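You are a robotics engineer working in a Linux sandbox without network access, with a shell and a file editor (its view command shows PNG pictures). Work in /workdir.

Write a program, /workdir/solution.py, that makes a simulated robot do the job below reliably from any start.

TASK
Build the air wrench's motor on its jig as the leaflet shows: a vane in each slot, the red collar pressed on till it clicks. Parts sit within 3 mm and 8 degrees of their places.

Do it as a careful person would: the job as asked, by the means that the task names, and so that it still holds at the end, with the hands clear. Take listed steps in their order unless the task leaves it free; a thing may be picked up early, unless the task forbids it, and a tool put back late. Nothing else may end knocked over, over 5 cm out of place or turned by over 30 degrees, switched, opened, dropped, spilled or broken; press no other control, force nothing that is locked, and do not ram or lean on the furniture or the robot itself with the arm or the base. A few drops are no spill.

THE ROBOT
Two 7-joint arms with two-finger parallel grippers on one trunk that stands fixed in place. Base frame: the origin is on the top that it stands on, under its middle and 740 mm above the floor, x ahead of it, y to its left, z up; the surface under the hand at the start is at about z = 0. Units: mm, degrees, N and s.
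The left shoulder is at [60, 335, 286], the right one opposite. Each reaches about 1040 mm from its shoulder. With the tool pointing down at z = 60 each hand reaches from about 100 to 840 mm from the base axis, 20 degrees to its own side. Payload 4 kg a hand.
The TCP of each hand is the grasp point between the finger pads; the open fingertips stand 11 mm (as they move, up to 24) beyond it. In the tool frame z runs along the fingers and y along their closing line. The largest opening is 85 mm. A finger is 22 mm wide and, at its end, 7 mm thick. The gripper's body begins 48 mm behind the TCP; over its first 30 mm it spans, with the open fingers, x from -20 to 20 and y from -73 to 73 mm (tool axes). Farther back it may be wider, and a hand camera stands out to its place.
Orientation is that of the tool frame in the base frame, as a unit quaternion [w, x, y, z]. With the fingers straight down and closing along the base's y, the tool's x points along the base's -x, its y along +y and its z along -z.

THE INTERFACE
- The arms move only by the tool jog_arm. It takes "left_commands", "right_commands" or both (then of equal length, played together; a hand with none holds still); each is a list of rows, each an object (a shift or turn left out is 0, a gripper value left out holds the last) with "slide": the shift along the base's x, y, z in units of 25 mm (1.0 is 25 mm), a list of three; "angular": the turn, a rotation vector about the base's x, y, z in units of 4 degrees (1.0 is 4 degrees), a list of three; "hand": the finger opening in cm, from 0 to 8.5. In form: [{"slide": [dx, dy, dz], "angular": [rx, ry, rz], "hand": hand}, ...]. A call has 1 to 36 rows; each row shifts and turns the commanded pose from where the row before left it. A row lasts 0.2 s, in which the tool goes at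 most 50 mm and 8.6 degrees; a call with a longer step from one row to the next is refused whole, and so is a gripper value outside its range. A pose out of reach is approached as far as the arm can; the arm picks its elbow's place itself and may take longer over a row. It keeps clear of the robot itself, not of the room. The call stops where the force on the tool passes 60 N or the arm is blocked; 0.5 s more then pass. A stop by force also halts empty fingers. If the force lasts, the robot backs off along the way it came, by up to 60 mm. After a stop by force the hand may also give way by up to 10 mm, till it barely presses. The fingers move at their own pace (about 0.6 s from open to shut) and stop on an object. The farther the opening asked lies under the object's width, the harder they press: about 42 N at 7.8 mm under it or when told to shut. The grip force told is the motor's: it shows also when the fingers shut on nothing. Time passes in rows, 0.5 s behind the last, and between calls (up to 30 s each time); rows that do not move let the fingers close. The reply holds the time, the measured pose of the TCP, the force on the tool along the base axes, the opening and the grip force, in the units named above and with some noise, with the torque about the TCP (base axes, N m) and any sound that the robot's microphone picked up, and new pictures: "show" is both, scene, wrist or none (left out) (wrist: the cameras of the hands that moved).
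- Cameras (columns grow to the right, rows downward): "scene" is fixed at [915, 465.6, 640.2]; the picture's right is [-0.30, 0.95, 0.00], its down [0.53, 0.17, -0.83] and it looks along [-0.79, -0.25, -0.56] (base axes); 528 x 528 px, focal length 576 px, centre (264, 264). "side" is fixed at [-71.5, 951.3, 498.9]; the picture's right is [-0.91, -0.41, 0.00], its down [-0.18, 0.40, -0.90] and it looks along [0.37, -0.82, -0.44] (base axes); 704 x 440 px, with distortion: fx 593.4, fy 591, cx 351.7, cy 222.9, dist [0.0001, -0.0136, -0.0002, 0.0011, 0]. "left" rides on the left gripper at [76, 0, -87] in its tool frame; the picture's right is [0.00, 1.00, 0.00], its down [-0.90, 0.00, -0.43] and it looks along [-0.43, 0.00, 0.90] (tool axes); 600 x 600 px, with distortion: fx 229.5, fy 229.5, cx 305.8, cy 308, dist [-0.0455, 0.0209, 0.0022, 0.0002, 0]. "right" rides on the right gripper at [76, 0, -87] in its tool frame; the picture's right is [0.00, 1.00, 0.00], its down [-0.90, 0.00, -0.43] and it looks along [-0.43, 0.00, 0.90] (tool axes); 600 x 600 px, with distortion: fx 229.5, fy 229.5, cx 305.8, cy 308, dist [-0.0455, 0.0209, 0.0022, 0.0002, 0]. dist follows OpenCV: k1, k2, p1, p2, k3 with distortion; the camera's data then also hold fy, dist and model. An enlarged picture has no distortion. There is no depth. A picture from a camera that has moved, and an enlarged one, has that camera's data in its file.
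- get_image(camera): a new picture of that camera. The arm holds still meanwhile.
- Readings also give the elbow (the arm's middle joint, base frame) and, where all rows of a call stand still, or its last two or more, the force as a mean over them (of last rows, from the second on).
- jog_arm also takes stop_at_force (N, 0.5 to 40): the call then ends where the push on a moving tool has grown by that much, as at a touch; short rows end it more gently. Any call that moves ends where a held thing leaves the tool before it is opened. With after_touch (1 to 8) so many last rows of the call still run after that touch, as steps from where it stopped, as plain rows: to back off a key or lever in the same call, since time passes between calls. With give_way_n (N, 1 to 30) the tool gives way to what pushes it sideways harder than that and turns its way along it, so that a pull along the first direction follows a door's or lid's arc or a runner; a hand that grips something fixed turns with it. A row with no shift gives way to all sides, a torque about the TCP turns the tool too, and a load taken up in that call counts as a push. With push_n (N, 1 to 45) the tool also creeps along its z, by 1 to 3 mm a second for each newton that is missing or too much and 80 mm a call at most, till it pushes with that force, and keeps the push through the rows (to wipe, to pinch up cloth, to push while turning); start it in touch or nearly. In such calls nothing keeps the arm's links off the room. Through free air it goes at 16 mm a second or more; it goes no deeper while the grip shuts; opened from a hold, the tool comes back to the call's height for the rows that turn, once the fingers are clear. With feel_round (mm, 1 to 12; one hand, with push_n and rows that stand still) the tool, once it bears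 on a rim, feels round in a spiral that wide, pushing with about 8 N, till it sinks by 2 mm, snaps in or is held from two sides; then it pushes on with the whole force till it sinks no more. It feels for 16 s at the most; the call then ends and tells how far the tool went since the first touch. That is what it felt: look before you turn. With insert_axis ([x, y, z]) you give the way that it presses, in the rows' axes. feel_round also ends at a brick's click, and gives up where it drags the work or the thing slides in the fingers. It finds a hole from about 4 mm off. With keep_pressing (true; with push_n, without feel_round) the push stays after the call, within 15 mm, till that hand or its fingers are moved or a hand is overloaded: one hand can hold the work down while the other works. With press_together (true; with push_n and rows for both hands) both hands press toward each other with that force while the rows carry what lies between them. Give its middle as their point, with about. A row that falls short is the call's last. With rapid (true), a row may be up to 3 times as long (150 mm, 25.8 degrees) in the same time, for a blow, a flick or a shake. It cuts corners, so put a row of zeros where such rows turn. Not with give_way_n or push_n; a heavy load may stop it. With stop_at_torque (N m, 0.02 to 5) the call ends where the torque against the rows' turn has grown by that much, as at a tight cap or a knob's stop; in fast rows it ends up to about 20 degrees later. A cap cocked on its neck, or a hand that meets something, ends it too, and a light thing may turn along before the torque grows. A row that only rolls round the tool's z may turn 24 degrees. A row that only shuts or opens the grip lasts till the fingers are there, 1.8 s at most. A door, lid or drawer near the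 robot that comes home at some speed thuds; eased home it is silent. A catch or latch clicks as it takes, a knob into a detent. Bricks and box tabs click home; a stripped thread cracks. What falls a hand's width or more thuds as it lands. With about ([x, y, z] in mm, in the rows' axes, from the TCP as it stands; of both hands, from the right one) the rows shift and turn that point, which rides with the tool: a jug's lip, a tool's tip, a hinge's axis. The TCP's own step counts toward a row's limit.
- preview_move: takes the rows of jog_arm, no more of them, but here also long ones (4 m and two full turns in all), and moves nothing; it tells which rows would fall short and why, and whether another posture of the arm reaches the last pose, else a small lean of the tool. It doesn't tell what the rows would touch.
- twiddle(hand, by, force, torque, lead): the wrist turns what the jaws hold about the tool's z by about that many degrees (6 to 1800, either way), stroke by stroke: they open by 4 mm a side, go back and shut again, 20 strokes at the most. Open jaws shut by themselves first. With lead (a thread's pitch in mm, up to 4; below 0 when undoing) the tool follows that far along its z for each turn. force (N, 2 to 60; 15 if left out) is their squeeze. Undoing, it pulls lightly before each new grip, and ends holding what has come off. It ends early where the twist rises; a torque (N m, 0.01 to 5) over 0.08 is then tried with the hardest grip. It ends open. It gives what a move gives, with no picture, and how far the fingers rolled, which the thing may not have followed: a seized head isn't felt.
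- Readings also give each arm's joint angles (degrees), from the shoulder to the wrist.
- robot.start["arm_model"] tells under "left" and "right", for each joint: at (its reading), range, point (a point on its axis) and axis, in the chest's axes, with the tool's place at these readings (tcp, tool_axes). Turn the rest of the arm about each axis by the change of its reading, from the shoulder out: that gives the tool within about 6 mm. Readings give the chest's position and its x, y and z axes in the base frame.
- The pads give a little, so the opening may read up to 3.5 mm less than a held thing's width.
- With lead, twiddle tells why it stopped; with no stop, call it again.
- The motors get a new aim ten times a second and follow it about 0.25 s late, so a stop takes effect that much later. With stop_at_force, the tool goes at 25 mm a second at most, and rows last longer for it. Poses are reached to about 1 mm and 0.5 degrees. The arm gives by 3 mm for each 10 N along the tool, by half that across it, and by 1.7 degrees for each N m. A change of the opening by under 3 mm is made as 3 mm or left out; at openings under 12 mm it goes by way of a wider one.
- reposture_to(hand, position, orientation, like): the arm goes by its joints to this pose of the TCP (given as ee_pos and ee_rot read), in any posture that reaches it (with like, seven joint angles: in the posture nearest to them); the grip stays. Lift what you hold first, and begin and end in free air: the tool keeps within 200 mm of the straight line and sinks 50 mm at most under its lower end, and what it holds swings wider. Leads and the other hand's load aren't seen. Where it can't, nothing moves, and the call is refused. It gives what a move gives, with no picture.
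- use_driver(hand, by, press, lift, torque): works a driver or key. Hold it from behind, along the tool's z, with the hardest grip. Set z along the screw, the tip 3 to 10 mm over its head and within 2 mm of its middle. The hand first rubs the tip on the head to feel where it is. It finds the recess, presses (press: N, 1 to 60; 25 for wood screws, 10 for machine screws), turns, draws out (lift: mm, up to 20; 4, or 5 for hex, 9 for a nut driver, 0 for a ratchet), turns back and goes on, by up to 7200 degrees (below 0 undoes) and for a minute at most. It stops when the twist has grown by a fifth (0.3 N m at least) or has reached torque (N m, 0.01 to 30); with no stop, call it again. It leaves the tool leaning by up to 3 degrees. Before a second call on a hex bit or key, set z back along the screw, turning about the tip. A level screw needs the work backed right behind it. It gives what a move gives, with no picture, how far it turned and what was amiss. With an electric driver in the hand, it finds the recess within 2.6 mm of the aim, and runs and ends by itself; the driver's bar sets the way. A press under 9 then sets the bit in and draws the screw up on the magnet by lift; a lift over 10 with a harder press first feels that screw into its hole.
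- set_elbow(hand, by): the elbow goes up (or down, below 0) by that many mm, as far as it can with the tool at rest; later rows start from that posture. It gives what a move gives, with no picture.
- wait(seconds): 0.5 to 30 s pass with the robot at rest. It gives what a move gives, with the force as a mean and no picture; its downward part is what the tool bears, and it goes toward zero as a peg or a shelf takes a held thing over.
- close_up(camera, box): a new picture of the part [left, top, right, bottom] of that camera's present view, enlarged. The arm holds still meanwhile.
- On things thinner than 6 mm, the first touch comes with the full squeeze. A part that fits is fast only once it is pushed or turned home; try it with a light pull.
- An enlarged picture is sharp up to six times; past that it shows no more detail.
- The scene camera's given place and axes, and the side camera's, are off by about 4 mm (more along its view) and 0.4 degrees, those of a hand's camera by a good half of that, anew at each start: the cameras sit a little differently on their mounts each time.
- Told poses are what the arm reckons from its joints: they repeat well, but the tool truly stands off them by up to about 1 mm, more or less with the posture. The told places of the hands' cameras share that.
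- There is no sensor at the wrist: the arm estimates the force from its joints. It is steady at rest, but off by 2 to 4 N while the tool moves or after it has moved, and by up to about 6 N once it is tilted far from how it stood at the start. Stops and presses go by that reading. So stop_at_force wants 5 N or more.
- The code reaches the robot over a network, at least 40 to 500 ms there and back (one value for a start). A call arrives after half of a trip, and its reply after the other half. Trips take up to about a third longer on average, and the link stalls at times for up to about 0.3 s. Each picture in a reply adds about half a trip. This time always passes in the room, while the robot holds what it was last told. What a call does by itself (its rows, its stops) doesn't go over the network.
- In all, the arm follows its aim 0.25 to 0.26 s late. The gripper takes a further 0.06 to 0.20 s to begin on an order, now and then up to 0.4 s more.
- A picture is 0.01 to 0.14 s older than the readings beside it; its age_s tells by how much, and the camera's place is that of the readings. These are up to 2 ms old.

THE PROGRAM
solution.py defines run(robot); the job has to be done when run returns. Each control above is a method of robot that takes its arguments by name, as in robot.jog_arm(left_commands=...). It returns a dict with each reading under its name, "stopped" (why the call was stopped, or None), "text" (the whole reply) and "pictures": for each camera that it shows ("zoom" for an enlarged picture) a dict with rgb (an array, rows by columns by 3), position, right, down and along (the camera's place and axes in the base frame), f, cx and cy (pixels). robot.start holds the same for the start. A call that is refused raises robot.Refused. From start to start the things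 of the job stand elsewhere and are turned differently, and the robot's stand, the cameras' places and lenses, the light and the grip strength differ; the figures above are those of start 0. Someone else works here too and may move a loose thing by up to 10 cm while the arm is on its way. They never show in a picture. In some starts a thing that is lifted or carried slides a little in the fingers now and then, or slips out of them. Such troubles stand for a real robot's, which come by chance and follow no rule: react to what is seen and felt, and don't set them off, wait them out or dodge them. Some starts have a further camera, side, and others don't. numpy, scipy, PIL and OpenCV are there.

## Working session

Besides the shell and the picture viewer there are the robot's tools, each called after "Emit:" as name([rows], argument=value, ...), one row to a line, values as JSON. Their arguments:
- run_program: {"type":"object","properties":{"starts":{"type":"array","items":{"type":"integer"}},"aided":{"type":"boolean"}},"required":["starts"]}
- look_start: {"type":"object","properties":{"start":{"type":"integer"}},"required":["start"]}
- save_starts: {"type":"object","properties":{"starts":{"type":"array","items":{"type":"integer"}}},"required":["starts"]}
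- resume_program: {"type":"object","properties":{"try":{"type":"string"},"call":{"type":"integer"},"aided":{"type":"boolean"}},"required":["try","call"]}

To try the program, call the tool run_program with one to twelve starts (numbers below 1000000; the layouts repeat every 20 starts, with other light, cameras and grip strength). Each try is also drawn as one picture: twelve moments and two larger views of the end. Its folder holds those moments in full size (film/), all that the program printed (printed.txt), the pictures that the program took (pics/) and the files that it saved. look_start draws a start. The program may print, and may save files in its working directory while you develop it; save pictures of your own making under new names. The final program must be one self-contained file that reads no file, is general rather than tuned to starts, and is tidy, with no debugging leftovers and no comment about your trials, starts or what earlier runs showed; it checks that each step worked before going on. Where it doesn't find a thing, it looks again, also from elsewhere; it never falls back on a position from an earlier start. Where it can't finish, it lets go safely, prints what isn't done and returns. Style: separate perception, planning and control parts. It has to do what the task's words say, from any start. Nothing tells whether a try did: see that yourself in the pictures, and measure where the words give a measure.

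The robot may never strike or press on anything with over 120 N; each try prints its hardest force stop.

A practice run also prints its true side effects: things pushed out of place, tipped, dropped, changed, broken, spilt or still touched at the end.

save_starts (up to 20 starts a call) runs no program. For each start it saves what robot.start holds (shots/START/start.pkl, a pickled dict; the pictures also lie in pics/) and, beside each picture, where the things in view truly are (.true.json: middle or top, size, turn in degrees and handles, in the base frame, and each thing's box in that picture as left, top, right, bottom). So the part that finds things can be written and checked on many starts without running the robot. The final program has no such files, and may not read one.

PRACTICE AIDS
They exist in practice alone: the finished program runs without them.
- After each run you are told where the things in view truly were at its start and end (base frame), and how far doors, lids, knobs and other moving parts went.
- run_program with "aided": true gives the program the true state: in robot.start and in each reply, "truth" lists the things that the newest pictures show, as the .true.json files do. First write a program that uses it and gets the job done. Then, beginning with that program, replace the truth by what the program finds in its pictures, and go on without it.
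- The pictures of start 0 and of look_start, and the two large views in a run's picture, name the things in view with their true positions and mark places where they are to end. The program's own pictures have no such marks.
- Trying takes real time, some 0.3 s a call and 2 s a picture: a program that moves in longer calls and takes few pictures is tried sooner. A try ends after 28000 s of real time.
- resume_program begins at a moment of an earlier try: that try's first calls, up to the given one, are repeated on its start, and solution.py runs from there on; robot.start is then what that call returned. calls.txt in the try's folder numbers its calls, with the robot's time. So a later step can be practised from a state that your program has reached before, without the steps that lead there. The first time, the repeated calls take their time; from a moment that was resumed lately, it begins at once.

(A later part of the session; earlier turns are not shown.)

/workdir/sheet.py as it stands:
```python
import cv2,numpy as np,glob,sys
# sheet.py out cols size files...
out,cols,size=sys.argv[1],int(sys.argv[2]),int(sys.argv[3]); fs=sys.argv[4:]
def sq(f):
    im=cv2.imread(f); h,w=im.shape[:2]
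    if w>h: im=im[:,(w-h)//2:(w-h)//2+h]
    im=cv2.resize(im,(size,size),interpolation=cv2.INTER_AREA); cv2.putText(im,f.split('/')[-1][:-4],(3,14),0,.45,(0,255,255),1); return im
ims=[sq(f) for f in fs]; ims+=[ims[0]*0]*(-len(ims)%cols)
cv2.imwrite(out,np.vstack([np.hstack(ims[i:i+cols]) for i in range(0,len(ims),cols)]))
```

```bash
cd /workdir && cat src/22_edges.py src/23_finding.py
```

```text
# ======================================================================================
# Perception: exact poses, from edges in enlarged pictures
# ======================================================================================

class Outline:
    """Points on the edges of a thing, with the edges' directions, in the thing's frame."""

    def __init__(self, points, tangents):
        self.points, self.tangents = np.asarray(points, float), np.asarray(tangents, float)

    def __add__(self, other):
        return Outline(np.vstack([self.points, other.points]), np.vstack([self.tangents, other.tangents]))

    def at(self, pose):
        return Outline(moved(pose, self.points), self.tangents @ pose[:3, :3].T)

    def around(self, angles):
        return joined([self.at(turn(z=angle)) for angle in angles])

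    def seen(self, view, pose, screens):
        """The part of the outline that none of the shapes hides from the camera."""
        points = moved(pose, self.points)
        rays = origin(view.pose) - points
        rays /= np.linalg.norm(rays, axis=1, keepdims=True)
        probes = points[:, None] + np.r_[1:12:1.5, 12:100:3][:, None] * rays[:, None]
        hidden = (joined(screens).distances(probes.reshape(-1, 3)) < -0.3).reshape(len(points), -1).any(axis=1)
        return self if hidden.mean() > 0.8 else Outline(self.points[~hidden], self.tangents[~hidden])

    def in_picture(self, view, pose):
        """Pixel positions and unit normals."""
        pixels = view.project(moved(pose, self.points))
        along = view.project(moved(pose, self.points + 0.05 * self.tangents)) - pixels
        along /= np.linalg.norm(along, axis=1, keepdims=True) + 1e-12
        return pixels, np.stack([along[:, 1], -along[:, 0]], axis=1)

    def scale(self, view, pose):
        return view.pixels_per_mm(moved(pose, self.points.mean(axis=0)))


def circle(radius, z, x=0.0, y=0.0, count=60, span=(0, 360)):
    angles = np.radians(span[0] + (np.arange(count) + 0.5) * (span[1] - span[0]) / count)
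    cos, sin, zero = np.cos(angles), np.sin(angles), np.zeros(count)
    return Outline(np.stack([x + radius * cos, y + radius * sin, zero + z], axis=1), np.stack([-sin, cos, zero], axis=1))


def line(start, end, count=8):
    start, end = np.array(start, float), np.array(end, float)
    steps = (np.arange(count)[:, None] + 0.5) / count
    return Outline(start + steps * (end - start), np.tile((end - start) / length(end - start), (count, 1)))


def rectangle(half_x, half_y, z, inset=0.5, counts=(10, 4)):
    return (line((inset - half_x, -half_y, z), (half_x - inset, -half_y, z), counts[0])
            + line((half_x, inset - half_y, z), (half_x, half_y - inset, z), counts[1])).around((0, 180))


def bolts(x, y, z, radius):
    return (circle(radius, z, x, y, 12) + circle(radius, z, -x, y, 12)).around((0, 180))


def rotor_sectors():
    return (line((8, 2.2, ROTOR_SHOULDER), (15, 2.2, ROTOR_SHOULDER), 7)
            + line((8, -2.2, ROTOR_SHOULDER), (15, -2.2, ROTOR_SHOULDER), 7)).around(range(0, 360, 60))


# For each thing: the edges that tell where it is, and those that tell how it is turned.
RINGS = {
    "jig": circle(30.8, JIG_RIM) + circle(35.9, JIG_RIM),
    "rack": rectangle(21.5, 99.5, 5, 3, (8, 24)) + rectangle(12, 89.5, RACK_TOP, 4, (4, 16)) + bolts(16.5, 95, 7.5, 2.5),
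    "stand": rectangle(27.5, 61.5, 5, 3, (10, 20)) + rectangle(18, 50, STAND_TOP, 5, (6, 14)) + bolts(22.5, 57, 7.5, 2.7),
    "shaft": circle(4.8, ROTOR.height, count=40),
    DOWEL: circle(1.55, 92, count=24),
    BRONZE: circle(28.45, 12, count=90) + circle(6.7, 15, count=30),
    ROTOR: circle(4.8, 80, count=30) + circle(15.95, ROTOR_SHOULDER, count=8, span=(11, 49)).around(range(0, 360, 60)),
    CYLINDER: circle(28.6, 47, count=90),
    VANE: rectangle(4.5, 1.5, 43),
    ALLOY: circle(28.45, 12, count=90) + circle(14.55, 12, count=40),
    BEARING: circle(6.7, 8, count=40) + circle(8.85, 8) + circle(11.0, 8) + circle(13.4, 8),
    COLLAR: circle(10.25, 9) + circle(6.9, 9),
}
KEYS = {
    "jig": circle(3.1, JIG_FLOOR, PIN_OFFSET, count=20) + circle(4.75, JIG_FLOOR, PIN_OFFSET, count=24) + bolts(35, 45, 13.1, 4),
    "stand": circle(7, STAND_TOP, y=30, count=24),
    BRONZE: circle(3.3, 12, PIN_OFFSET, count=24) + circle(19.8, 15, -3.7, count=30),
    ROTOR: rotor_sectors(),
    CYLINDER: circle(3.0, 47, PIN_OFFSET, count=24) + circle(20.9, 47, -3.1, count=30),
    ALLOY: circle(3.3, 12, PIN_OFFSET, count=24),
}


def outline_of(thing):
    return RINGS[thing] + KEYS[thing] if thing in KEYS else RINGS[thing]


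def silhouette(view, kind, pose):
    """The lower edges and the flanks of a part, as this camera sees them."""
    eye = moved(inverse(pose), origin(view.pose))
    if kind is VANE:
        x = 4.6 * np.sign(eye[0])
        return (line((x, -1.0, 0.2), (x, 1.0, 0.2), 12) + line((-x, -0.4, 42.8), (-x, 0.4, 42.8), 8)
                + joined([line((x, y, 1), (x, y, 42), 24) for y in (-1.5, 1.5)]))
    edges = []
    for radius, bottom, top in kind.bulk if kind is ROTOR else kind.bulk[:1]:
        facing, half = bearing_of(eye), np.degrees(np.arccos(min(1.0, radius / length(eye[:2]))))
        edges.append(circle(radius, bottom + kind.chamfer, count=30 if radius > 8 else 14,
                            span=(facing - 0.9 * half, facing + 0.9 * half)))
        for side in (facing - half, facing + half) if top - bottom > 20 else ():
            edges.append(line(radius * direction(side) + [0, 0, bottom + 2], radius * direction(side) + [0, 0, top - 2],
                              6 if kind is DOWEL else 14))
    return joined(edges)


def edge_offsets(view, pixels, normals, window):
    """How far along each normal the clearest edge lies (pixels), and how clear it is (0 to 1)."""
    steps = np.arange(-np.ceil(window) - 1, np.ceil(window) + 1.1, 0.5)
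    sideways = np.stack([-normals[:, 1], normals[:, 0]], axis=1)
    spots = pixels[:, None] + steps[:, None] * normals[:, None]
    profile = sum(View.sample(view.tones, spots + k * sideways[:, None]) for k in (-2, -1, 0, 1, 2)) / 5
    slope = np.linalg.norm(np.gradient(profile, 0.5, axis=1), axis=-1)
    peaks = (slope[:, 1:-1] >= slope[:, :-2]) & (slope[:, 1:-1] > slope[:, 2:])
    best = 1 + np.argmax(peaks * slope[:, 1:-1] * np.exp(-0.7 * (steps[1:-1] / window) ** 2), axis=1)
    rows = np.arange(len(best))
    before, peak, after = slope[rows, best - 1], slope[rows, best], slope[rows, best + 1]
    offsets = steps[best] + np.clip(0.25 * (before - after) / (before - 2 * peak + after - 1e-9), -0.5, 0.5)
    return offsets, np.clip((peak - 0.006) / 0.02, 0, 1) * view.shows(pixels) * peaks.any(axis=1)


def edge_field(view, sigma):
    """At each pixel, how much edge there is nearby and which way it runs, as three products."""
    gx, gy = (cv2.Sobel(view.tones, cv2.CV_32F, *order) / 8 for order in ((1, 0), (0, 1)))
    strength = np.sqrt((gx * gx + gy * gy).sum(-1))
    gain = (np.clip((strength - 0.005) / 0.04, 0, 1) / (strength + 1e-6) ** 2)[..., None]
    products = gain * np.stack([(gx * gx).sum(-1), 2 * (gx * gy).sum(-1), (gy * gy).sum(-1)], axis=-1)
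    return cv2.GaussianBlur(products.astype(np.float32), (0, 0), sigma) * max(1.0, sigma / 1.5)


def search_edges(view, outline, pose, reach, turns=(0,), step=0.5):
    """The pose within reach of the given one, in its own plane, where the outline fits best."""
    xs, ys = (np.arange(-each, each + 1e-6, step) if each else np.zeros(1) for each in np.broadcast_to(reach, 2))
    shifts = np.array([(x, y, 0) for x in xs for y in ys]) @ pose[:3, :3].T
    edges = edge_field(view, max(1.0, 0.6 * step * outline.scale(view, pose)))
    best_score, best = -1.0, pose
    for angle in turns:
        turned = pose @ turn(z=angle)
        nx, ny = outline.in_picture(view, turned)[1].T
        pixels = view.project(moved(turned, outline.points)[None] + shifts[:, None])
        crosswise = np.stack([2 * nx * nx - 1, 2 * nx * ny, 2 * ny * ny - 1], axis=1)
        scores = (np.clip((View.sample(edges, pixels) * crosswise).sum(-1), 0, 1) * view.shows(pixels)).mean(axis=1)
        if scores.max() > best_score:
            best_score, best = scores.max(), shift(*shifts[scores.argmax()]) @ turned
    return best


FLAT = (5, 5, 0, 0, 0, 10)    # how freely a fit may shift (mm) and turn (degrees) a thing
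ROUND = (5, 5, 0, 0, 0, 0)
LOOSE = (5, 5, 3, 0.4, 0.4, 5)    # for a camera that isn't calibrated yet


def fit_edges(view, outline, pose, freedom=FLAT, windows=(1.0, 0.6, 0.4, 0.4)):
    """Fits the outline to the picture. Gives the pose and the share of the outline that is on edges."""
    freedom = np.array(freedom, float)
    free, scale, motion = freedom > 0, outline.scale(view, pose), np.zeros(6)

    def posed(values):
        motion[free] = values
        return pose @ screw(motion)

    values = np.zeros(free.sum())
    for window in windows:
        pixels, normals = outline.in_picture(view, posed(values))
        offsets, weights = edge_offsets(view, pixels, normals, max(2.0, window * scale))
        edges = pixels + offsets[:, None] * normals

        def errors(trial):
            misses = ((view.project(moved(posed(trial), outline.points)) - edges) * normals).sum(1) / scale
            return np.concatenate([weights * misses / 0.12, trial / freedom[free]])

        values = least_squares(errors, values, loss="soft_l1", max_nfev=12).x
    return posed(values), support(view, outline, posed(values))


def support(view, outline, pose, tolerance=0.35):
    """The share of the outline that lies on edges of the picture."""
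    scale = outline.scale(view, pose)
    offsets, weights = edge_offsets(view, *outline.in_picture(view, pose), max(2.0, tolerance * scale))
    return float(np.mean(np.minimum(1, 2 * weights) * (abs(offsets) < max(1.0, tolerance * scale))))


def measure(view, thing, guess, reach, turns, screens=(), freedom=FLAT):
    """Finds the exact pose of a level thing near the guess. Gives the pose and how well it fits (0 to 1).

    The thing may be turned by any of the turns; screens are shapes that may hide some of it.
    """
    def seen(outline, pose):
        own = [part_shape(thing).at(pose)] if thing is ROTOR else []
        return outline.seen(view, pose, [*screens, *own]) if screens or own else outline

    rings, step = seen(RINGS[thing], guess), 0.25 if thing is VANE else max(0.5, reach / 14)
    if thing in ("rack", "stand", VANE):
        pose = search_edges(view, rings, guess, reach, [each for each in turns if abs(each) < 90], step)
        pose, _ = fit_edges(view, rings, pose, FLAT, (max(step, 0.6), 0.6, 0.4))
    else:
        pose, _ = fit_edges(view, rings, search_edges(view, rings, guess, reach, (0,), step), ROUND)
    if thing not in KEYS:
        return pose, support(view, rings, pose)
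    pose = search_edges(view, KEYS[thing], pose, 0, turns)
    rings, key = seen(RINGS[thing], pose), seen(KEYS[thing], pose)
    pose, _ = fit_edges(view, rings + key, pose, freedom, (1.5, 1.0, 0.6, 0.4, 0.4) if freedom is LOOSE else (1.0, 0.6, 0.4, 0.4))
    return pose, min(support(view, rings, pose), support(view, key, pose))


SMALL_TURNS = np.arange(-6, 7, 1.5)


def any_turns(kind):
    return SMALL_TURNS if kind is VANE else np.arange(0, kind.period or 1, 1.5)


def measure_held(view, kind, tool, held, opening, screens=()):
    """A part's pose in the tool frame, which may have slid from held, and how well it fits.

    Between the flat pads a part can only shift along them and swing about the closing line. A slim
    part doesn't show how far from the camera it is, so it is taken not to shift across the fingers.
    """
    pads = tool @ shift(z=tip_reach(opening) - 10) @ turn(x=90)
    screens = [hand_shape(max(0, round(opening - 2.5))).at(tool), *screens]
    across = 0 if kind in (DOWEL, ROTOR, VANE) else 1
    best = None
    for reach, turns in ((0, (0,)), ((4 * across, 10), np.arange(-15, 16, 1.5))):
        pose = tool @ held
        for finely in (False, True):
            outline = silhouette(view, kind, pose) if kind is VANE else outline_of(kind) + silhouette(view, kind, pose)
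            outline = outline.seen(view, pose, screens + [part_shape(kind).at(pose)]).at(inverse(pads) @ pose)
            frame = search_edges(view, outline, pads, reach, turns, 0.7) if reach and not finely else pads
            frame, _ = fit_edges(view, outline, frame, (across, 3, 0.5, 0.3, 3 if kind in KEYS else 0, 4))
            pose, fit = frame @ inverse(pads) @ pose, support(view, outline, frame, 0.25)
        if best is None or fit > best[1] + 0.1:
            best = inverse(tool) @ pose, fit
        if best[1] > 0.85:
            break
    return best


def measure_lying(view, kind, guess, reach):
    """Like measure, for a part that lies on its side; the guess is a level pose under its thickest length."""
    found = []
    for flip in (0, 180) if kind is ROTOR else (0,):
        frame = guess @ turn(z=flip)
        for finely in (False, True):
            pose = frame @ kind.lying
            if kind is VANE:
                outline = rectangle(kind.height / 2, 4.6, kind.width, 1, (16, 6))
            else:
                tops = joined([circle(radius, top - kind.chamfer, count=24) for radius, _, top in kind.bulk])
                outline = (silhouette(view, kind, pose) + tops).seen(view, pose, [part_shape(kind).at(pose)]).at(kind.lying)
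            if not finely:
                frame = search_edges(view, outline, frame, reach, np.arange(-12, 13, 1.5), max(0.5, reach / 12))
            frame, fit = fit_edges(view, outline, frame)
        found.append((frame @ kind.lying, fit))
    return max(found, key=lambda each: each[1])


def measure_built(view, kind, seat, screens):
    """The pose of a part that should be at its seat, and how well it fits.

    A vane may stand out of its slot and the dowel may lean; a big part may stand proud or tilted.
    """
    if kind is VANE:
        return measure(view, kind, seat @ shift(x=3), (4.25, 1.0), SMALL_TURNS, screens)
    if kind.pressed:
        return measure(view, kind, seat, 6 if kind is DOWEL else 2, (0,), screens)
    outline = outline_of(kind).seen(view, seat, screens + [part_shape(kind).at(seat)] * (kind is ROTOR))
    found = []
    for lift in (0, 3, 6, 10, 15):
        pose = search_edges(view, outline, seat @ shift(z=lift), 1.5)
        found.append(fit_edges(view, outline, pose, (1, 1, 3, 2, 2, 3)))
    return max(found, key=lambda each: each[1] - 0.005 * each[0][2, 3])


def calibrate(views, jigs):
    """The correction to a hand camera's told pose, and the jig's pose, from several views of the jig.

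    jigs holds the jig's pose as each view on its own shows it.
    """
    outline = outline_of("jig")
    edges = []
    for view, pose in zip(views, jigs):
        pixels, normals = outline.in_picture(view, pose)
        offsets, weights = edge_offsets(view, pixels, normals, 2.5)
        edges.append((pixels + offsets[:, None] * normals, normals, weights))
    start = upright([*np.mean([origin(jig) for jig in jigs], axis=0)[:2], 0], heading(jigs[0]))

    def unpack(values):
        return screw(values[:6]), start @ screw([values[6], values[7], 0, 0, 0, values[8]])

    def errors(values):
        correction, jig = unpack(values)
        points, strays = moved(jig, outline.points), values[9:].reshape(-1, 6)
        terms = [values[:3] / 3.0, values[3:6] / 0.3, (strays / [0.3, 0.3, 0.3, 0.04, 0.04, 0.04]).ravel()]
        for view, (pixels, normals, weights), stray in zip(views, edges, strays):
            misses = ((view.project(points, view.told @ correction @ screw(stray)) - pixels) * normals).sum(1)
            terms.append(np.sign(misses) * np.sqrt(2 * np.hypot(1, weights * misses / 0.7) - 2) * 0.5)
        return np.concatenate(terms)

    return unpack(least_squares(errors, np.zeros(9 + 6 * len(views)), max_nfev=25).x)


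# ======================================================================================
# Perception: from hunches in a wide picture to things recognised in an enlarged one
# ======================================================================================

GOOD_FIT = 0.5
TOPPLING = (DOWEL, ROTOR, CYLINDER, VANE)
EITHER_WAY = np.r_[-9:10:1.5, 171:190:1.5]


@dataclass
class Hunch:
    """A place where the colours suggest a thing: a fixture's name or a kind of part."""
    thing: object
    pose: np.ndarray
    lying: bool = False
    score: float = 0.0

    @property
    def pattern(self):
        return lying_pattern(self.thing) if self.lying else PATTERNS[self.thing]

    @property
    def shape(self):
        if self.thing in FIXTURE_SHAPES:
            return FIXTURE_SHAPES[self.thing].at(self.pose)
        return part_shape(self.thing).at(self.pose @ self.thing.lying if self.lying else self.pose)


def hunches(plan, thing, known, square_to=None):
    """The likeliest places for the thing on a map, clear of the known shapes, best first.

    A fixture stands square to the heading square_to, if that is given.
    """
    def allowed(grid):
        coarse = grid[::4, ::4]
        points = np.column_stack([coarse.reshape(-1, 2), np.full(coarse[..., 0].size, 9.0)])
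        free = np.min([shape.distances(points) for shape in known], axis=0).reshape(coarse.shape[:2]) > 3
        return np.repeat(np.repeat(free, 4, axis=0), 4, axis=1)[:grid.shape[0], :grid.shape[1]]

    postures = []
    if thing in FIXTURE_SHAPES:
        postures.append((False, range(0, 180, 5) if square_to is None else (square_to, square_to + 90)))
    elif thing not in (DOWEL, VANE):
        postures.append((False, (0,)))
    if thing in TOPPLING:
        postures.append((True, range(0, 360 if thing is ROTOR else 180, 15 if thing in (ROTOR, CYLINDER) else 6)))
    found = [Hunch(thing, pose, lying, score) for lying, yaws in postures
             for score, pose in plan.find(Hunch(thing, None, lying).pattern, yaws, allowed=allowed, count=2, spacing=40)]
    return sorted(found, key=lambda hunch: -hunch.score)


def recognise(view, hunch, screens=()):
    """The thing's exact pose if the enlarged picture bears the hunch out, else None."""
    thing = hunch.thing
    if hunch.lying:
        pose, fit = measure_lying(view, thing, hunch.pose, 10)
        level = pose @ inverse(thing.lying)
    else:
        turns = EITHER_WAY if thing in FIXTURE_SHAPES else any_turns(thing)
        pose, fit = measure(view, thing, hunch.pose, 10, turns, screens, LOOSE if thing == "jig" else FLAT)
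        level = pose = upright([*origin(pose)[:2], 0], heading(pose))
    colours = likeness(view, hunch.pattern, level)
    note("recognise", getattr(thing, "name", thing), hunch.lying, round(hunch.score, 3), origin(hunch.pose), origin(pose), round(heading(level)), "fit", round(fit, 2), "colours", round(colours, 3))
    return pose if fit > GOOD_FIT and colours > 0.05 else None
```

```bash
cd /workdir && cat src/21_patterns.py; cat dev/spy.py build.py res.sh dev/show.sh dev/tools.py
```

```text
# ======================================================================================
# Perception: rough places, from colours
# ======================================================================================

@dataclass
class Patch:
    """Level spots of a thing that show one colour ("-name": any other), and how much that counts."""
    colour: str
    z: float
    spots: np.ndarray
    weight: float = 1.0


def band(inner, outer, x=0.0, y=0.0):
    angles = np.radians(np.arange(0, 360, 5))
    rings = [np.stack([x + r * np.cos(angles), y + r * np.sin(angles)], axis=1) for r in np.linspace(inner, outer, 4)]
    return np.vstack(rings)


def block(half_x, half_y, x=0.0, y=0.0):
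    xs, ys = (np.linspace(-half, half, int(np.clip(half, 3, 40))) for half in (half_x, half_y))
    return np.array([(x + i, y + j) for i in xs for j in ys])


def border(half_x, half_y, half_width=2.0):
    sides = np.vstack([block(half_width, half_y, x=half_x), block(half_x, half_width, y=half_y)])
    return np.vstack([sides, -sides])


@lru_cache(maxsize=None)
def lying_pattern(kind):
    spots = np.stack(np.meshgrid(np.arange(-60, 61.0), np.arange(-40, 41.0)), axis=-1).reshape(-1, 2)
    z = kind.lying[2, 3]
    away = part_shape(kind).at(kind.lying).distances(np.column_stack([spots, np.full(len(spots), z)]))
    return [Patch(kind.colour, z, spots[away < -0.4], 2), Patch("mat", z, spots[(away > 4) & (away < 9)], 2)]


LEAFLET_WIDTH, LEAFLET_HEIGHT, LEAFLET_DEPTH = 420.0, 265.0, 193.0

# The leaflet's origin is the middle of its foot, and it leans back along its x.
PATTERNS = {
    "jig": [Patch("slate", JIG_FLOOR, band(3, 33)), Patch("grey", 10, block(36, 46)),
            Patch("mat", 0, border(48, 58), 0.7)],
    "rack": [Patch("-mat", 8, block(19, 97), 2), Patch("dark", 8, border(17, 95)), Patch("mat", 0, border(29, 107)),
             Patch("orange", 45, np.vstack([block(1, 3, y=y) for y in RACK_POCKETS]), 0.4)],
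    "stand": [Patch("dark", 8, block(25, 58), 2), Patch("mat", 0, block(2, 55, x=35)), Patch("mat", 0, block(2, 55, x=-35)),
              Patch("mat", 0, block(22, 2, y=68), 0.5), Patch("mat", 0, block(22, 2, y=-68), 0.5),
              Patch("-orange", 40, block(15, 60), 4)],
    "leaflet": [Patch("paper", 8, block(3, 205, x=6)), Patch("mat", 0, block(3, 205, x=-7)),
                Patch("mat", 0, np.vstack([block(6, 12, x=4, y=y) for y in (-228, 228)]), 0.5)],
    DOWEL: [Patch("grey", 92, band(0, 1.2)), Patch("-bright", 92, band(1.9, 2.4), 0.5), Patch("-bright", 92, band(3, 5))],
    BRONZE: [Patch("orange", 13, band(10, 26)), Patch("-orange", 13, band(35, 40), 0.5), Patch("mat", 0, band(33, 38), 0.3)],
    ROTOR: [Patch("grey", ROTOR_SHOULDER, band(8, 15)), Patch("bright", ROTOR_SHOULDER, band(8, 15), 0.3),
            Patch("grey", 80, band(0, 3.5), 0.5), Patch("-grey", ROTOR_SHOULDER, band(20, 26), 1.5),
            Patch("mat", 0, band(22, 28), 0.3)],
    CYLINDER: [Patch("dark", 47, band(24, 27), 2), Patch("-dark", 47, band(32, 37)), Patch("-grey", 0, band(0, 14), 0.5),
               Patch("mat", 0, band(33, 38), 0.5)],
    VANE: [Patch("orange", 43, block(4.2, 0.9)), Patch("-orange", 43, border(6.2, 2.7, 0.4), 0.7)],
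    ALLOY: [Patch("bright", 12, band(18, 26)), Patch("grey", 12, band(18, 26)), Patch("-bright", 12, band(33, 38), 2),
            Patch("mat", 0, band(33, 38), 0.5)],
    BEARING: [Patch("blue", 8, band(8.7, 10.7), 0.5), Patch("-blue", 8, band(0, 4), 0.5), Patch("mat", 0, band(18, 23), 0.7)],
    COLLAR: [Patch("red", 9, band(7.5, 10)), Patch("-red", 9, band(17, 22)), Patch("mat", 0, band(16, 21), 0.7)],
}


def likeness(view, pattern, pose):
    """How well the colours around the pose agree with the pattern (0 to 1)."""
    score = 1.0
    for patch in pattern:
        pixels = view.project(moved(pose, np.column_stack([patch.spots, np.full(len(patch.spots), patch.z)])))
        share = View.sample(view.colours[patch.colour.lstrip("-")], pixels).mean()
        score *= float(np.clip(1 - share if patch.colour[0] == "-" else share, 0, 1)) ** patch.weight
    return score


class Map:
    """Pictures redrawn as a plan of part of the bench, in which patterns are looked for."""

    def __init__(self, views, middle, half, cell=2.0, unseen=0.0):
        self.views, self.cell, self.unseen = views, cell, unseen
        ticks = [middle[k] + np.arange(-half[k], half[k] + cell / 2, cell) for k in (0, 1)]
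        self.grid = np.stack(np.meshgrid(*ticks), axis=-1)
        self._levels, self._layers = {}, {}

    def _level(self, z):
        """For each view: where it shows the cells at this height, and how well."""
        if z not in self._levels:
            points = np.dstack([self.grid, np.full(self.grid.shape[:2], z)])
            self._levels[z] = []
            for view in self.views:
                pixels = view.project(points)
                rays = points - origin(view.pose)
                steepness = -rays[..., 2] / np.linalg.norm(rays, axis=-1)
                visible = view.shows(pixels) & (rays @ view.pose[:3, 2] > 0) & (steepness > 0.45)
                self._levels[z].append((pixels, visible * View.sample(view.open, pixels) * steepness ** 4))
        return self._levels[z]

    def layer(self, colour, z):
        if (colour, z) not in self._layers:
            total, weight = 1e-3 * self.unseen, 1e-3
            for view, (pixels, quality) in zip(self.views, self._level(z)):
                value = View.sample(view.colours[colour.lstrip("-")], pixels)
                total = total + quality * (1 - value if colour[0] == "-" else value)
                weight = weight + quality
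            self._layers[colour, z] = (total / weight).astype(np.float32)
        return self._layers[colour, z]

    def _mean(self, patch, yaw, base):
        cos, sin, _ = direction(yaw)
        cells = np.round(patch.spots @ [[cos, sin], [-sin, cos]] / self.cell).astype(int)
        reach = abs(cells).max()
        kernel = np.zeros((2 * reach + 1, 2 * reach + 1), np.float32)
        np.add.at(kernel, (cells[:, 1] + reach, cells[:, 0] + reach), 1.0 / len(cells))
        return cv2.filter2D(self.layer(patch.colour, base + patch.z), -1, kernel, borderType=cv2.BORDER_CONSTANT)

    def find(self, pattern, yaws=(0,), base=0.0, allowed=None, count=1, spacing=25.0):
        """The best places for a pattern that stands at height base, as (score, pose), best first."""
        best, best_yaw = np.zeros(self.grid.shape[:2]), np.zeros(self.grid.shape[:2])
        for yaw in yaws:
            score = np.prod([np.clip(self._mean(patch, yaw, base), 0, 1) ** patch.weight for patch in pattern], axis=0)
            best_yaw[score > best] = yaw
            best = np.maximum(best, score)
        if allowed is not None:
            best = best * allowed(self.grid)
        best = cv2.GaussianBlur(best, (0, 0), 0.8)
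        places = []
        for _ in range(count):
            at = np.unravel_index(best.argmax(), best.shape)
            places.append((float(best[at]), upright([*self.grid[at], base], best_yaw[at])))
            best = best * (np.linalg.norm(self.grid - self.grid[at], axis=-1) > spacing)
        return places
import json as _json, pickle as _pickle, glob as _glob, time as _time
np.set_printoptions(precision=2, suppress=True, linewidth=200)
_LOG = open("log.txt", "a")
def say(*a):
    print(*[round(float(x), 2) if isinstance(x, (float, np.floating)) else x for x in a], file=_LOG, flush=True)
note = say
_SPY = [None]
def checkpoint(job):
    spy = _SPY[0]
    state = dict(fixtures=job.bench.fixtures, parts=[(p.pose, p.pocket, p.built, p.inserted) for p in job.bench.parts], busy=job.crew.busy, last_seen=job.scout.last_seen,
                 start={k: v for k, v in spy.start.items() if k != "truth"}, arms={})
    for side, arm in job.crew.arms.items():
        d = {k: v for k, v in arm.__dict__.items() if k not in ("robot", "camera", "reach", "load")}
        state["arms"][side] = (d, None if arm.load is None else job.bench.parts.index(arm.load), arm.camera.correction, arm.camera.latest.mat)
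    if spy.saved_start: state["start"] = spy.saved_start
    else:
        import os; _pickle.dump(state["start"], open("start.pkl", "wb")); state["start"] = spy.saved_start = os.path.abspath("start.pkl")
    _pickle.dump(state, open(f"state_{spy.n:04d}.pkl", "wb"))
    jig = job.bench.jig
    near = " ".join("%s(%.0f,%.0f,%.0f y%.0f t%.0f)" % (t['name'].split()[-1][:3] if 'plate' not in t['name'] else t['name'][:3], *moved(inverse(jig), t['centre']), wrapped(t['yaw'] + 90 - heading(jig)), t['tilt']) for t in getattr(spy, "last_truth", []) if np.hypot(*(np.array(t['centre']) - origin(jig))[:2]) < 40)
    return f"@{spy.n} cpu {_time.process_time():.0f} {near}"
def revive(robot, folder, call):
    state = _pickle.load(open(_glob.glob(f"/workdir/runs/{folder}*")[0] + f"/state_{call:04d}.pkl", "rb"))
    robot.start = _pickle.load(open(state["start"], "rb")); robot.n = call; robot.saved_start = state["start"]
    job = Job(robot); job.bench.fixtures = state["fixtures"]; job.crew.busy = state["busy"]; job.scout.last_seen = state["last_seen"]
    for p, s in zip(job.bench.parts, state["parts"]): p.pose, p.pocket, p.built, p.inserted = (*s, s[2])[:4]
    for side, (d, load, correction, mat) in state["arms"].items():
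        arm = job.crew.arms[side]; arm.__dict__.update(d); arm.load = None if load is None else job.bench.parts[load]
        arm.camera.correction = correction; arm.camera.latest.mat = mat
    return job
class Spy:
    def __init__(self, robot):
        self._r, self.start, self.n, self.saved_start = robot, robot.start, 0, None
        self.Refused = robot.Refused
        self.note(robot.start); _SPY[0] = self
    def note(self, reply):
        if reply.get("truth"):
            self.last_truth = reply["truth"]["things"] if isinstance(reply["truth"], dict) else reply["truth"]
    def __getattr__(self, name):
        def call(**kw):
            try: reply = getattr(self._r, name)(**kw)
            except self.Refused as e: say("  REFUSED", name, e); raise
            self.n += 1
            self.note(reply)
            side = "left" if "left_commands" in kw else "right"
            if name == "jog_arm":
                rows = kw[f"{side}_commands"]
                extra = [l for l in reply["text"].split("\n") if not l.startswith(("stopped", "left_", "right_", "t:", "chest", "left joints", "right joints"))]
                say(f"  #{self.n} t{reply['t']} {side[0]} n{len(rows)}", {k: v for k, v in kw.items() if "commands" not in k} or "", rows[0].get("hand", ""),
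                    reply[f"{side}_ee_pos"], "F", reply[f"{side}_wrist_force"], "w", reply[f"{side}_gripper_width"],
                    "q", np.round(reply[f"{side}_joint angles"]).astype(int).tolist(), (reply["stopped"] or "").replace("the force on the tool changed by as much as was asked; the commanded pose now lies on the row's line, as far along as the tool got","TOUCH"), extra or "")
            elif name == "preview_move":
                say(f"  #{self.n} preview", reply["text"][:300]) if "fall short" in reply["text"] else 0
            elif "hand" in kw:
                h=kw["hand"]; say(f"  #{self.n} t{reply['t']} {name}", kw.get("by",""), reply[f"{h}_ee_pos"], "q", np.round(reply[f"{h}_joint angles"]).astype(int).tolist(), reply["stopped"] or "")
            else:
                say(f"  #{self.n} {name}", sorted(_glob.glob("pics/*.png"))[-1:])
            return reply
        return call
_plain_run = run
def run(robot):
    _plain_run(Spy(robot))

def true_offset(kind, pose, tool):
    """true middle minus measured middle, in tool axes, and the true tilt"""
    middle = origin(pose @ shift(z=kind.height / 2))
    found = [t for t in getattr(_SPY[0], "last_truth", []) if kind.name.split()[0] in t["name"] and not (kind is ROTOR and "bearing" in t["name"])]
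    if not found: return None
    t = min(found, key=lambda t: length(t["centre"] - middle))
    return np.round((t["centre"] - middle) @ tool[:3, :3], 1).tolist(), t["tilt"]
"""build.py            -> clean solution.py ; build.py spy [x] -> with logging and dev hooks"""
import glob,sys,re
text=''.join(open(f).read() for f in sorted(glob.glob('/workdir/src/*.py')))
open('/workdir/lib.py','w').write(text+'\n\ndef note(*a): print(*a) if VERBOSE[0] else 0\nVERBOSE=[0]\ndef checkpoint(j): return 0\ndef true_offset(*a): return 0\n')
if len(sys.argv)==1: text=re.sub(r'(?m)^ +note\(.*\n','',text)
for extra in sys.argv[1:]: text+='\n\n'+open(f'/workdir/dev/{extra}.py').read()
compile(text,'solution.py','exec'); open('/workdir/solution.py','w').write(text)
#!/bin/bash
# res.sh RUN CALL [parts]
cd /workdir; sed -e "s/folder, call = .*/folder, call = '$1', $2/" -e "s/STOP_AFTER/${3:-99}/g" dev/resume.py > dev/r_.py; python3 build.py spy r_
#!/bin/bash
# show.sh run [from-pattern]  compact log
f=$(ls -d /workdir/runs/$1* | head -1)/log.txt
sed -n "/${2:-.}/,\$p" $f | grep -v 'close_up\|get_image' | sed 's/, /,/g' | cut -c1-${W:-220}
import sys,json,glob,time; sys.path.insert(0,'/workdir')
from lib import *
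np.set_printoptions(precision=2,suppress=True,linewidth=170)
def pic(f):
    d=json.load(open(f.replace('.png','.json'))); d['rgb']=cv2.imread(f)[:,:,::-1].copy(); return d
def draw(view,outline,pose,im=None,col=(0,255,0)):
    im=view.rgb[:,:,::-1].copy() if im is None else im
    for p in outline.in_picture(view,pose)[0]: cv2.circle(im,tuple(np.round((p-.5)*8).astype(int)),8,col,-1,cv2.LINE_AA,3)
    return im
def sheet(ims,cols,size=400,out='/workdir/v/a.png'):
    ims=[cv2.resize(i,(size,size),interpolation=cv2.INTER_AREA) for i in ims]; ims+=[ims[0]*0]*(-len(ims)%cols)
    cv2.imwrite(out,np.vstack([np.hstack(ims[i:i+cols]) for i in range(0,len(ims),cols)]))
def truth(s):
    T={}
    for f in glob.glob(f'/workdir/shots/{s%20}/pics/*.true.json'):
        for t in json.load(open(f))['things']: T[t['name']]=t
    d=T['long dowel']; jig=upright([*d['centre'][:2],0],d['yaw']+90)@shift(-70,-150)
    return T,jig
def ortho(v,P,z,half,res=.2):
    gx=np.arange(-half[0],half[0],res)+res/2; gy=np.arange(-half[1],half[1],res)+res/2
    X,Y=np.meshgrid(gx,gy); pts=moved(P,np.dstack([X,Y,X*0+z]))
    return View.sample(v.rgb,v.project(pts))[:,:,::-1].copy()
def shapefit(views,poses,build,p0,names,free=(0,1,5),win=(.9,.5,.35),show=None):
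    """joint fit of shape parameters and per-view pose"""
    n=len(p0); k=len(free); x=np.r_[p0,np.zeros(k*len(views))]
    def P(x,i):
        m=np.zeros(6); m[list(free)]=x[n+k*i:n+k*i+k]; return poses[i]@screw(m)
    for w in win:
        E=[]
        for i,v in enumerate(views):
            o=build(*x[:n]); px,nm=o.in_picture(v,P(x,i)); sc=v.pixels_per_mm(moved(P(x,i),o.points[0])); off,wt=edge_offsets(v,px,nm,max(2,w*sc)); E.append((px+off[:,None]*nm,nm,wt,sc))
        def err(x):
            o=build(*x[:n]); return np.concatenate([((v.project(moved(P(x,i),o.points))-e[0])*e[1]).sum(1)*e[2]/e[3]/.08 for i,(v,e) in enumerate(zip(views,E))]+[(x-np.r_[p0,np.zeros(k*len(views))])/2])
        x=least_squares(err,x,loss='cauchy').x
    print(dict(zip(names.split(),np.round(x[:n],2).tolist()))); o=build(*x[:n])
    for i,v in enumerate(views): print('  ',origin(P(x,i)),round(heading(P(x,i)),1),round(support(v,o,P(x,i),.25),2))
    return [draw(v,o,P(x,i)) for i,v in enumerate(views)]
```

```bash
cd /workdir && W=250 dev/show.sh 023 | head -120; cat dev/resume.py
```

```text
== bed [0.7,0.2,1.4,0.9,3.9,0.8] @378 cpu 1 dow(24,-2,60 y1 t1) bro(1,-1,38 y-0 t0) rot(1,-1,73 y180 t0) cyl(1,-1,66 y-2 t0) van(-11,-7,67 y-59 t0) van(-14,8,67 y-123 t0) van(-0,-13,67 y-0 t0) van(-0,14,67 y180 t0) van(12,-7,67 y61 t0) van(10,5,67 y1
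  #380 t555.2 l n27  2.1 [243.7,10.9,152.4] F [-2.1,-0.8,-0.7] w 20.8 q [88,22,37,115,-18,48,-101]  
mark rotor [0.57 0.25 0.  ] 0.63 fit 0.8
  #382 t557.0 l n4   [244.7,11.1,141.5] F [-1.2,-0.6,-0.5] w 20.8 q [87,23,36,116,-19,46,-99]  
  #383 t559.0 l n7 {'stop_at_force': 7.0}  [244.1,11.0,130.6] F [-1.9,-1.7,-1.0] w 20.8 q [86,25,35,117,-20,44,-98]  
  #384 t560.3 l n1  0.0 [244.1,10.8,130.9] F [-1.9,-1.4,-0.2] w 12.0 q [86,25,36,117,-20,44,-99]  
  #385 t568.2 l n36   [244.4,10.7,130.9] F [-0.8,1.4,0.4] w 12.0 q [58,22,-3,116,2,42,22]  
  #386 t573.6 l n24   [244.4,10.6,131.0] F [-0.7,-2.6,0.5] w 11.6 q [38,25,-28,115,17,43,104]  
  #387 t574.6 l n1  2.1 [244.4,11.1,130.8] F [-0.3,0.1,1.0] w 21.2 q [38,25,-28,115,17,43,104]  
  #388 t576.0 l n4   [244.7,11.1,151.9] F [-1.1,-0.3,-1.1] w 21.2 q [37,23,-30,114,16,47,106]  
seat [0.05 0.57 0.  ] [ 0.    0.   17.92] fit 0.83 colours 0.0
  #391 t579.7 l n13   [231.7,85.7,154.6] F [-1.7,-1.2,-0.7] w 21.2 q [47,12,-9,126,3,42,23]  
seat [0.11 0.61 0.  ] [ 0.    0.   18.03] fit 0.57 colours 0.0
  #394 t583.3 l n13   [225.3,3.5,154.8] F [0.1,-0.1,0.9] w 21.2 q [72,19,12,115,-5,46,-77]  
seat [0.18 1.03 0.  ] [ 0.    0.   12.35] fit 0.58 colours 0.09
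seat [0.68 0.91 0.  ] [ 0.    0.   20.29] fit 0.58 colours 0.0
  #398 t586.2 l n8   [186.5,59.9,154.5] F [0.4,-0.7,-1.5] w 21.2 q [63,12,-2,126,1,42,-25]  
seat [0.05 0.86 0.  ] [ 0.   0.  20.5] fit 0.61 colours 0.0
  #401 t589.9 l n13   [234.2,-6.3,154.7] F [-0.8,-1.1,-0.5] w 21.2 q [78,21,21,113,-10,47,-112]  
seat [0.33 0.89 0.  ] [ 0.   0.  20.8] fit 0.5 colours 0.0
  #404 t596.9 l n26   [258.7,23.1,154.3] F [-1.3,-1.0,-0.5] w 21.2 q [36,22,-27,114,14,47,69]  
seat [0.59 0.77 0.  ] [ 0.    0.   20.86] fit 0.59 colours 0.0
seat [-0.07  0.69  0.  ] [ 0.    0.   21.11] fit 0.72 colours 0.0
  #408 t600.6 l n8   [231.4,85.5,154.4] F [-1.3,-0.2,-0.1] w 21.2 q [42,13,-15,126,5,42,21]  
seat [0.03 0.6  0.  ] [ 0.    0.   21.11] fit 0.54 colours 0.0
  #411 t604.2 l n13   [225.5,3.7,154.7] F [-1.1,0.1,0.4] w 21.2 q [68,19,7,115,-3,46,-79]  
seat [0.24 0.42 0.  ] [ 0.    0.   21.02] fit 0.54 colours 0.0
  #414 t609.5 l n21   [260.8,23.7,154.9] F [-1.1,0.7,-1.1] w 21.2 q [33,23,-31,114,16,48,68]  
seat [-0.01  0.88  0.  ] [ 0.    0.   20.95] fit 0.65 colours 0.0
seat [0.61 1.1  0.  ] [ 0.    0.   21.27] fit 0.84 colours 0.0
  #418 t612.4 l n8   [232.1,85.5,154.6] F [-0.8,-0.3,0.2] w 21.2 q [39,13,-18,125,6,42,19]  
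seat [0.06 1.35 0.  ] [ 0.    0.   16.17] fit 0.61 colours 0.0
  #421 t616.0 l n13   [225.8,3.7,154.7] F [-2.5,1.5,-0.2] w 21.2 q [64,19,2,115,-1,46,-82]  
seat [0.2  1.08 0.  ] [ 0.    0.   14.85] fit 0.64 colours 0.0
  #424 t621.2 l n21   [259.7,23.1,154.6] F [1.3,0.3,-1.0] w 21.2 q [30,24,-36,114,18,48,65]  
seat [0.52 0.97 0.  ] [ 0.    0.   14.85] fit 0.85 colours 0.0
seat [0.25 1.21 0.  ] [ 0.    0.   20.32] fit 0.58 colours 0.0
  #428 t624.1 l n8   [232.1,86.0,154.1] F [0.1,-0.8,0.4] w 21.2 q [35,14,-23,125,8,42,17]  
seat [-0.54  1.03  0.  ] [ 0.    0.   12.75] fit 0.63 colours 0.08
seat [-0.25  1.09  0.  ] [ 0.    0.   15.37] fit 0.64 colours 0.0
  #432 t625.6 l n1   [232.0,85.9,154.5] F [0.6,-1.2,0.5] w 21.2 q [35,14,-23,125,8,42,17]  
seat [-0.22  1.17  0.  ] [ 0.    0.   15.34] fit 0.64 colours 0.0
  #435 t629.3 l n13   [225.1,3.8,154.3] F [-0.9,-1.5,-1.6] w 21.2 q [62,20,-2,115,1,46,-84]  
seat [ 0.04 -0.92  0.  ] [ 0.    0.   -0.63] fit 0.83 colours 0.0
  #438 t634.5 l n21   [259.7,23.6,154.8] F [0.5,-1.0,-0.2] w 21.2 q [26,25,-42,114,22,49,61]  
seat [-0.21  1.14  0.  ] [ 0.    0.   17.14] fit 0.67 colours 0.0
SETBACK can't see them all
== bed [0.7,0.2,1.4,0.9,3.9,0.8] @439 cpu 3 dow(24,-2,60 y1 t2) bro(1,-1,38 y-1 t0) rot(1,-1,73 y-39 t0) cyl(1,0,66 y-5 t0) van(13,-3,67 y86 t0) van(5,-13,67 y27 t0) van(10,10,67 y148 t0) van(-9,-13,67 y-30 t0) van(-7,15,67 y-138 t0) van(-14,1,67 y-9
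  #441 t642.8 l n36  2.1 [249.2,13.1,154.5] F [0.3,0.4,0.1] w 21.2 q [55,20,-6,114,2,46,-65]  
  #442 t646.2 l n14  2.1 [244.9,8.5,154.7] F [-2.0,-0.6,-0.4] w 21.2 q [66,20,8,114,-4,46,-116]  
mark rotor [ 0.46 -0.34  0.  ] 21.04 fit 0.8
  #444 t648.0 l n4   [244.9,8.7,142.7] F [-2.3,0.1,-1.6] w 21.2 q [66,21,8,115,-4,44,-115]  
  #445 t650.0 l n7 {'stop_at_force': 7.0}  [245.1,8.9,132.3] F [-1.5,0.2,0.4] w 21.2 q [65,22,7,116,-4,42,-115]  
  #446 t651.0 l n1  0.0 [245.0,8.7,132.3] F [-1.7,0.5,0.8] w 12.0 q [65,22,7,116,-4,42,-115]  
  #447 t658.8 l n36   [245.1,9.2,132.5] F [-0.4,0.0,-0.1] w 12.0 q [35,26,-33,115,20,44,15]  
  #448 t664.2 l n24   [245.4,8.8,132.6] F [-1.6,0.6,2.2] w 12.0 q [19,37,-61,114,41,54,100]  
  #449 t665.3 l n1  2.1 [245.4,8.7,132.6] F [-1.6,-0.6,-0.2] w 21.2 q [19,37,-61,114,41,54,100]  
  #450 t666.7 l n4   [245.0,9.1,153.0] F [-0.5,-0.7,0.7] w 21.2 q [17,36,-64,112,39,57,102]  
seat [0.05 0.91 0.  ] [ 0.    0.   15.51] fit 0.61 colours 0.0
  #453 t670.9 l n16   [231.8,83.7,155.9] F [-2.1,0.4,-0.1] w 21.2 q [25,16,-35,124,13,44,11]  
seat [0.21 0.7  0.  ] [ 0.    0.   11.21] fit 0.57 colours 0.02
seat [0.26 0.95 0.  ] [ 0.    0.   19.67] fit 0.57 colours 0.0
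  #457 t672.5 l n1   [231.9,83.9,155.8] F [-1.7,0.1,-0.4] w 21.2 q [25,16,-35,124,13,44,12]  
seat [0.25 0.98 0.  ] [ 0.    0.   18.66] fit 0.57 colours 0.0
  #460 t676.1 l n13   [225.5,2.7,155.5] F [-1.1,0.7,-0.2] w 21.2 q [54,20,-11,114,5,46,-88]  
seat [0.8  1.06 0.  ] [ 0.    0.   20.04] fit 0.62 colours 0.0
  #463 t681.4 l n21   [260.1,23.0,155.5] F [-1.2,0.6,1.3] w 21.2 q [19,29,-52,113,29,52,54]  
  #464 t682.9 set_elbow 21.67 [260.2,22.5,155.7] q [32,23,-33,113,16,48,67] 
seat [0.71 0.84 0.  ] [ 0.    0.   20.68] fit 0.56 colours 0.0
seat [0.11 0.52 0.  ] [ 0.    0.   20.13] fit 0.64 colours 0.0
  #468 t685.8 l n8   [231.8,85.0,155.7] F [-1.5,0.8,1.2] w 21.2 q [38,13,-20,125,7,42,18]  
seat [-0.43  0.44  0.  ] [ 0.    0.   11.03] fit 0.5 colours 0.08
  #471 t689.5 l n13   [225.8,3.3,156.1] F [-0.5,-2.0,-1.2] w 21.2 q [63,19,0,114,0,46,-82]  
seat [0.25 0.08 0.  ] [ 0.    0.   21.21] fit 0.57 colours 0.0
  #474 t694.7 l n21   [260.1,23.2,155.4] F [-0.6,-0.4,0.5] w 21.2 q [28,24,-38,114,20,48,64]  
seat [0.03 0.7  0.  ] [ 0.    0.   20.27] fit 0.75 colours 0.0
seat [0.54 0.27 0.  ] [0.   0.   4.73] fit 0.64 colours 0.0
  #478 t697.6 l n8   [231.6,85.6,155.4] F [-0.7,-0.8,0.6] w 21.2 q [34,14,-25,125,8,42,16]  
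seat [0.04 1.21 0.  ] [ 0.    0.   15.69] fit 0.61 colours 0.0
  #481 t701.3 l n13   [226.3,3.5,155.5] F [1.9,-0.6,-0.7] w 21.2 q [60,20,-3,114,2,46,-84]  
seat [0.09 0.93 0.  ] [ 0.   0.  14.2] fit 0.64 colours 0.0
  #484 t706.5 l n21   [260.1,22.5,156.0] F [-0.9,0.8,-0.2] w 21.2 q [25,26,-43,113,23,50,61]  
seat [0.17 0.24 0.  ] [ 0.    0.   10.71] fit 0.7 colours 0.0
seat [0.09 0.82 0.  ] [ 0.    0.   14.67] fit 0.6 colours 0.0
  #488 t709.4 l n8   [231.9,84.6,155.9] F [-1.3,0.6,-1.0] w 21.2 q [29,14,-30,125,10,43,14]  
seat [-0.63  1.05  0.  ] [0.   0.   2.82] fit 0.62 colours 0.17
seat [-0.49  0.9   0.  ] [ 0.    0.   16.74] fit 0.65 colours 0.0
  #492 t710.9 l n1   [232.3,84.7,155.8] F [-1.6,0.8,-0.5] w 21.2 q [29,14,-30,125,10,43,14]  
seat [-0.56  1.04  0.  ] [ 0.    0.   20.21] fit 0.65 colours 0.0
  #495 t714.5 l n13   [226.0,3.4,155.4] F [-0.7,-0.5,-1.0] w 21.2 q [57,20,-7,114,3,46,-86]  
seat [ 0.19 -0.6   0.  ] [0.   0.   0.32] fit 0.62 colours 0.0
  #498 t719.8 l n21   [259.7,23.0,155.2] F [-1.6,-0.8,-1.3] w 21.2 q [22,27,-47,113,25,50,58]  
seat [-0.35  1.07  0.  ] [ 0.    0.   15.61] fit 0.69 colours 0.0
SETBACK can't see them all
== bed [0.7,0.2,1.4,0.9,3.9,0.8] @499 cpu 6 dow(24,-2,60 y1 t2) bro(1,0,38 y-1 t0) rot(1,-1,73 y-39 t0) cyl(1,0,66 y-5 t0) van(13,-3,67 y85 t0) van(5,-13,67 y25 t0) van(10,10,67 y147 t0) van(-9,-13,67 y-31 t0) van(-6,16,67 y-139 t0) van(-14,1,67 y-92
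  #501 t726.1 l n26  2.1 [244.4,10.6,153.0] F [-0.5,0.5,1.0] w 21.2 q [63,20,4,114,-2,46,-117]  
mark rotor [ 0.66 -0.2   0.  ] 20.06 fit 0.75
  #503 t727.8 l n4   [244.9,10.3,140.6] F [-1.2,-0.9,-1.4] w 21.2 q [63,21,4,115,-2,44,-117]  
  #504 t729.9 l n7 {'stop_at_force': 7.0}  [245.0,10.3,131.5] F [-1.7,-1.7,-0.7] w 21.2 q [63,22,4,116,-2,42,-117]  
  #505 t731.1 l n1  0.0 [245.0,10.3,131.4] F [-1.7,-1.8,-0.5] w 12.0 q [63,22,4,116,-2,42,-117]  
  #506 t738.9 l n36   [245.1,9.9,131.3] F [-1.7,-1.2,1.1] w 12.0 q [33,27,-36,115,23,45,12]  
  #507 t744.3 l n24   [245.5,10.0,131.6] F [-1.7,1.8,0.7] w 12.0 q [16,40,-65,114,44,56,96]  
  #508 t745.4 l n1  2.1 [245.5,10.0,131.5] F [-1.7,1.0,-2.2] w 21.2 q [16,40,-65,114,44,56,96]  
  #509 t746.8 l n4   [244.8,10.5,151.6] F [-1.7,-0.2,-0.9] w 21.2 q [15,38,-68,113,42,58,98]  
seat [0.15 0.84 0.  ] [ 0.    0.   15.88] fit 0.64 colours 0.0
  #512 t751.0 l n16   [231.2,85.3,155.0] F [-1.3,-1.9,-2.2] w 21.2 q [22,16,-39,125,15,44,9]  
seat [0.47 0.66 0.  ] [ 0.    0.   12.28] fit 0.61 colours 0.0
  #515 t754.7 l n13   [225.4,3.7,155.1] F [-1.4,-1.0,-0.1] w 21.2 q [52,20,-14,114,6,46,-89]  
seat [0.49 0.64 0.  ] [ 0.    0.   14.21] fit 0.5 colours 0.04
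  #518 t759.7 l n20   [260.4,22.8,154.7] F [-2.1,-0.4,-0.4] w 21.2 q [17,31,-57,113,33,53,51]  
  #519 t761.4 set_elbow 27.64 [260.1,22.9,155.1] q [31,23,-34,114,18,48,66] 
seat [ 0.56 -0.18  0.  ] [ 0.    0.   -7.33] fit 0.68 colours 0.0
seat [0.65 0.94 0.  ] [ 0.    0.   20.06] fit 0.55 colours 0.0
  #523 t764.3 l n8   [232.0,85.1,155.0] F [-0.5,0.1,-1.8] w 21.2 q [36,14,-22,125,7,43,18]  
seat [0.19 1.04 0.  ] [ 0.    0.   18.25] fit 0.61 colours 0.0
  #526 t767.9 l n13   [225.3,3.5,155.0] F [-1.7,-0.8,0.3] w 21.2 q [62,19,-1,114,0,46,-83]  
seat [0.85 1.   0.  ] [ 0.    0.   19.82] fit 0.57 colours 0.0
  #529 t772.9 l n20   [260.0,23.3,155.6] F [0.1,0.6,-0.3] w 21.2 q [28,24,-39,113,20,49,64]  
seat [0.79 0.86 0.  ] [ 0.   0.  20.1] fit 0.55 colours 0.0
seat [0.15 0.42 0.  ] [ 0.    0.   19.11] fit 0.74 colours 0.0
def run(robot):
    folder, call = open("/workdir/dev/at.txt").read().split()
    job = revive(Spy(robot), folder, int(call))
    job.scout.survey = lambda: None
    todo = [p for p in job.bench.parts if not p.built]
    try:
        for part in todo[:STOP_AFTER]:
            if part.kind is ALLOY: job.bed_vanes()
            job.build_in(part)
        if STOP_AFTER >= len(todo): job.clear()
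    except (Unfinished, Setback) as reason: print("Stopped", reason)
```

```bash
cd /workdir && cd runs/023_start3/pics && python3 /workdir/sheet.py /workdir/v/a.png 4 400 428_zoom.png 431_zoom.png 440_zoom.png 446_zoom.png 456_zoom.png 467_zoom.png 477_zoom.png 496_zoom.png 504_zoom.png 507_zoom.png 519_zoom.png 520_zoom.png
```

```text
(no output)
```

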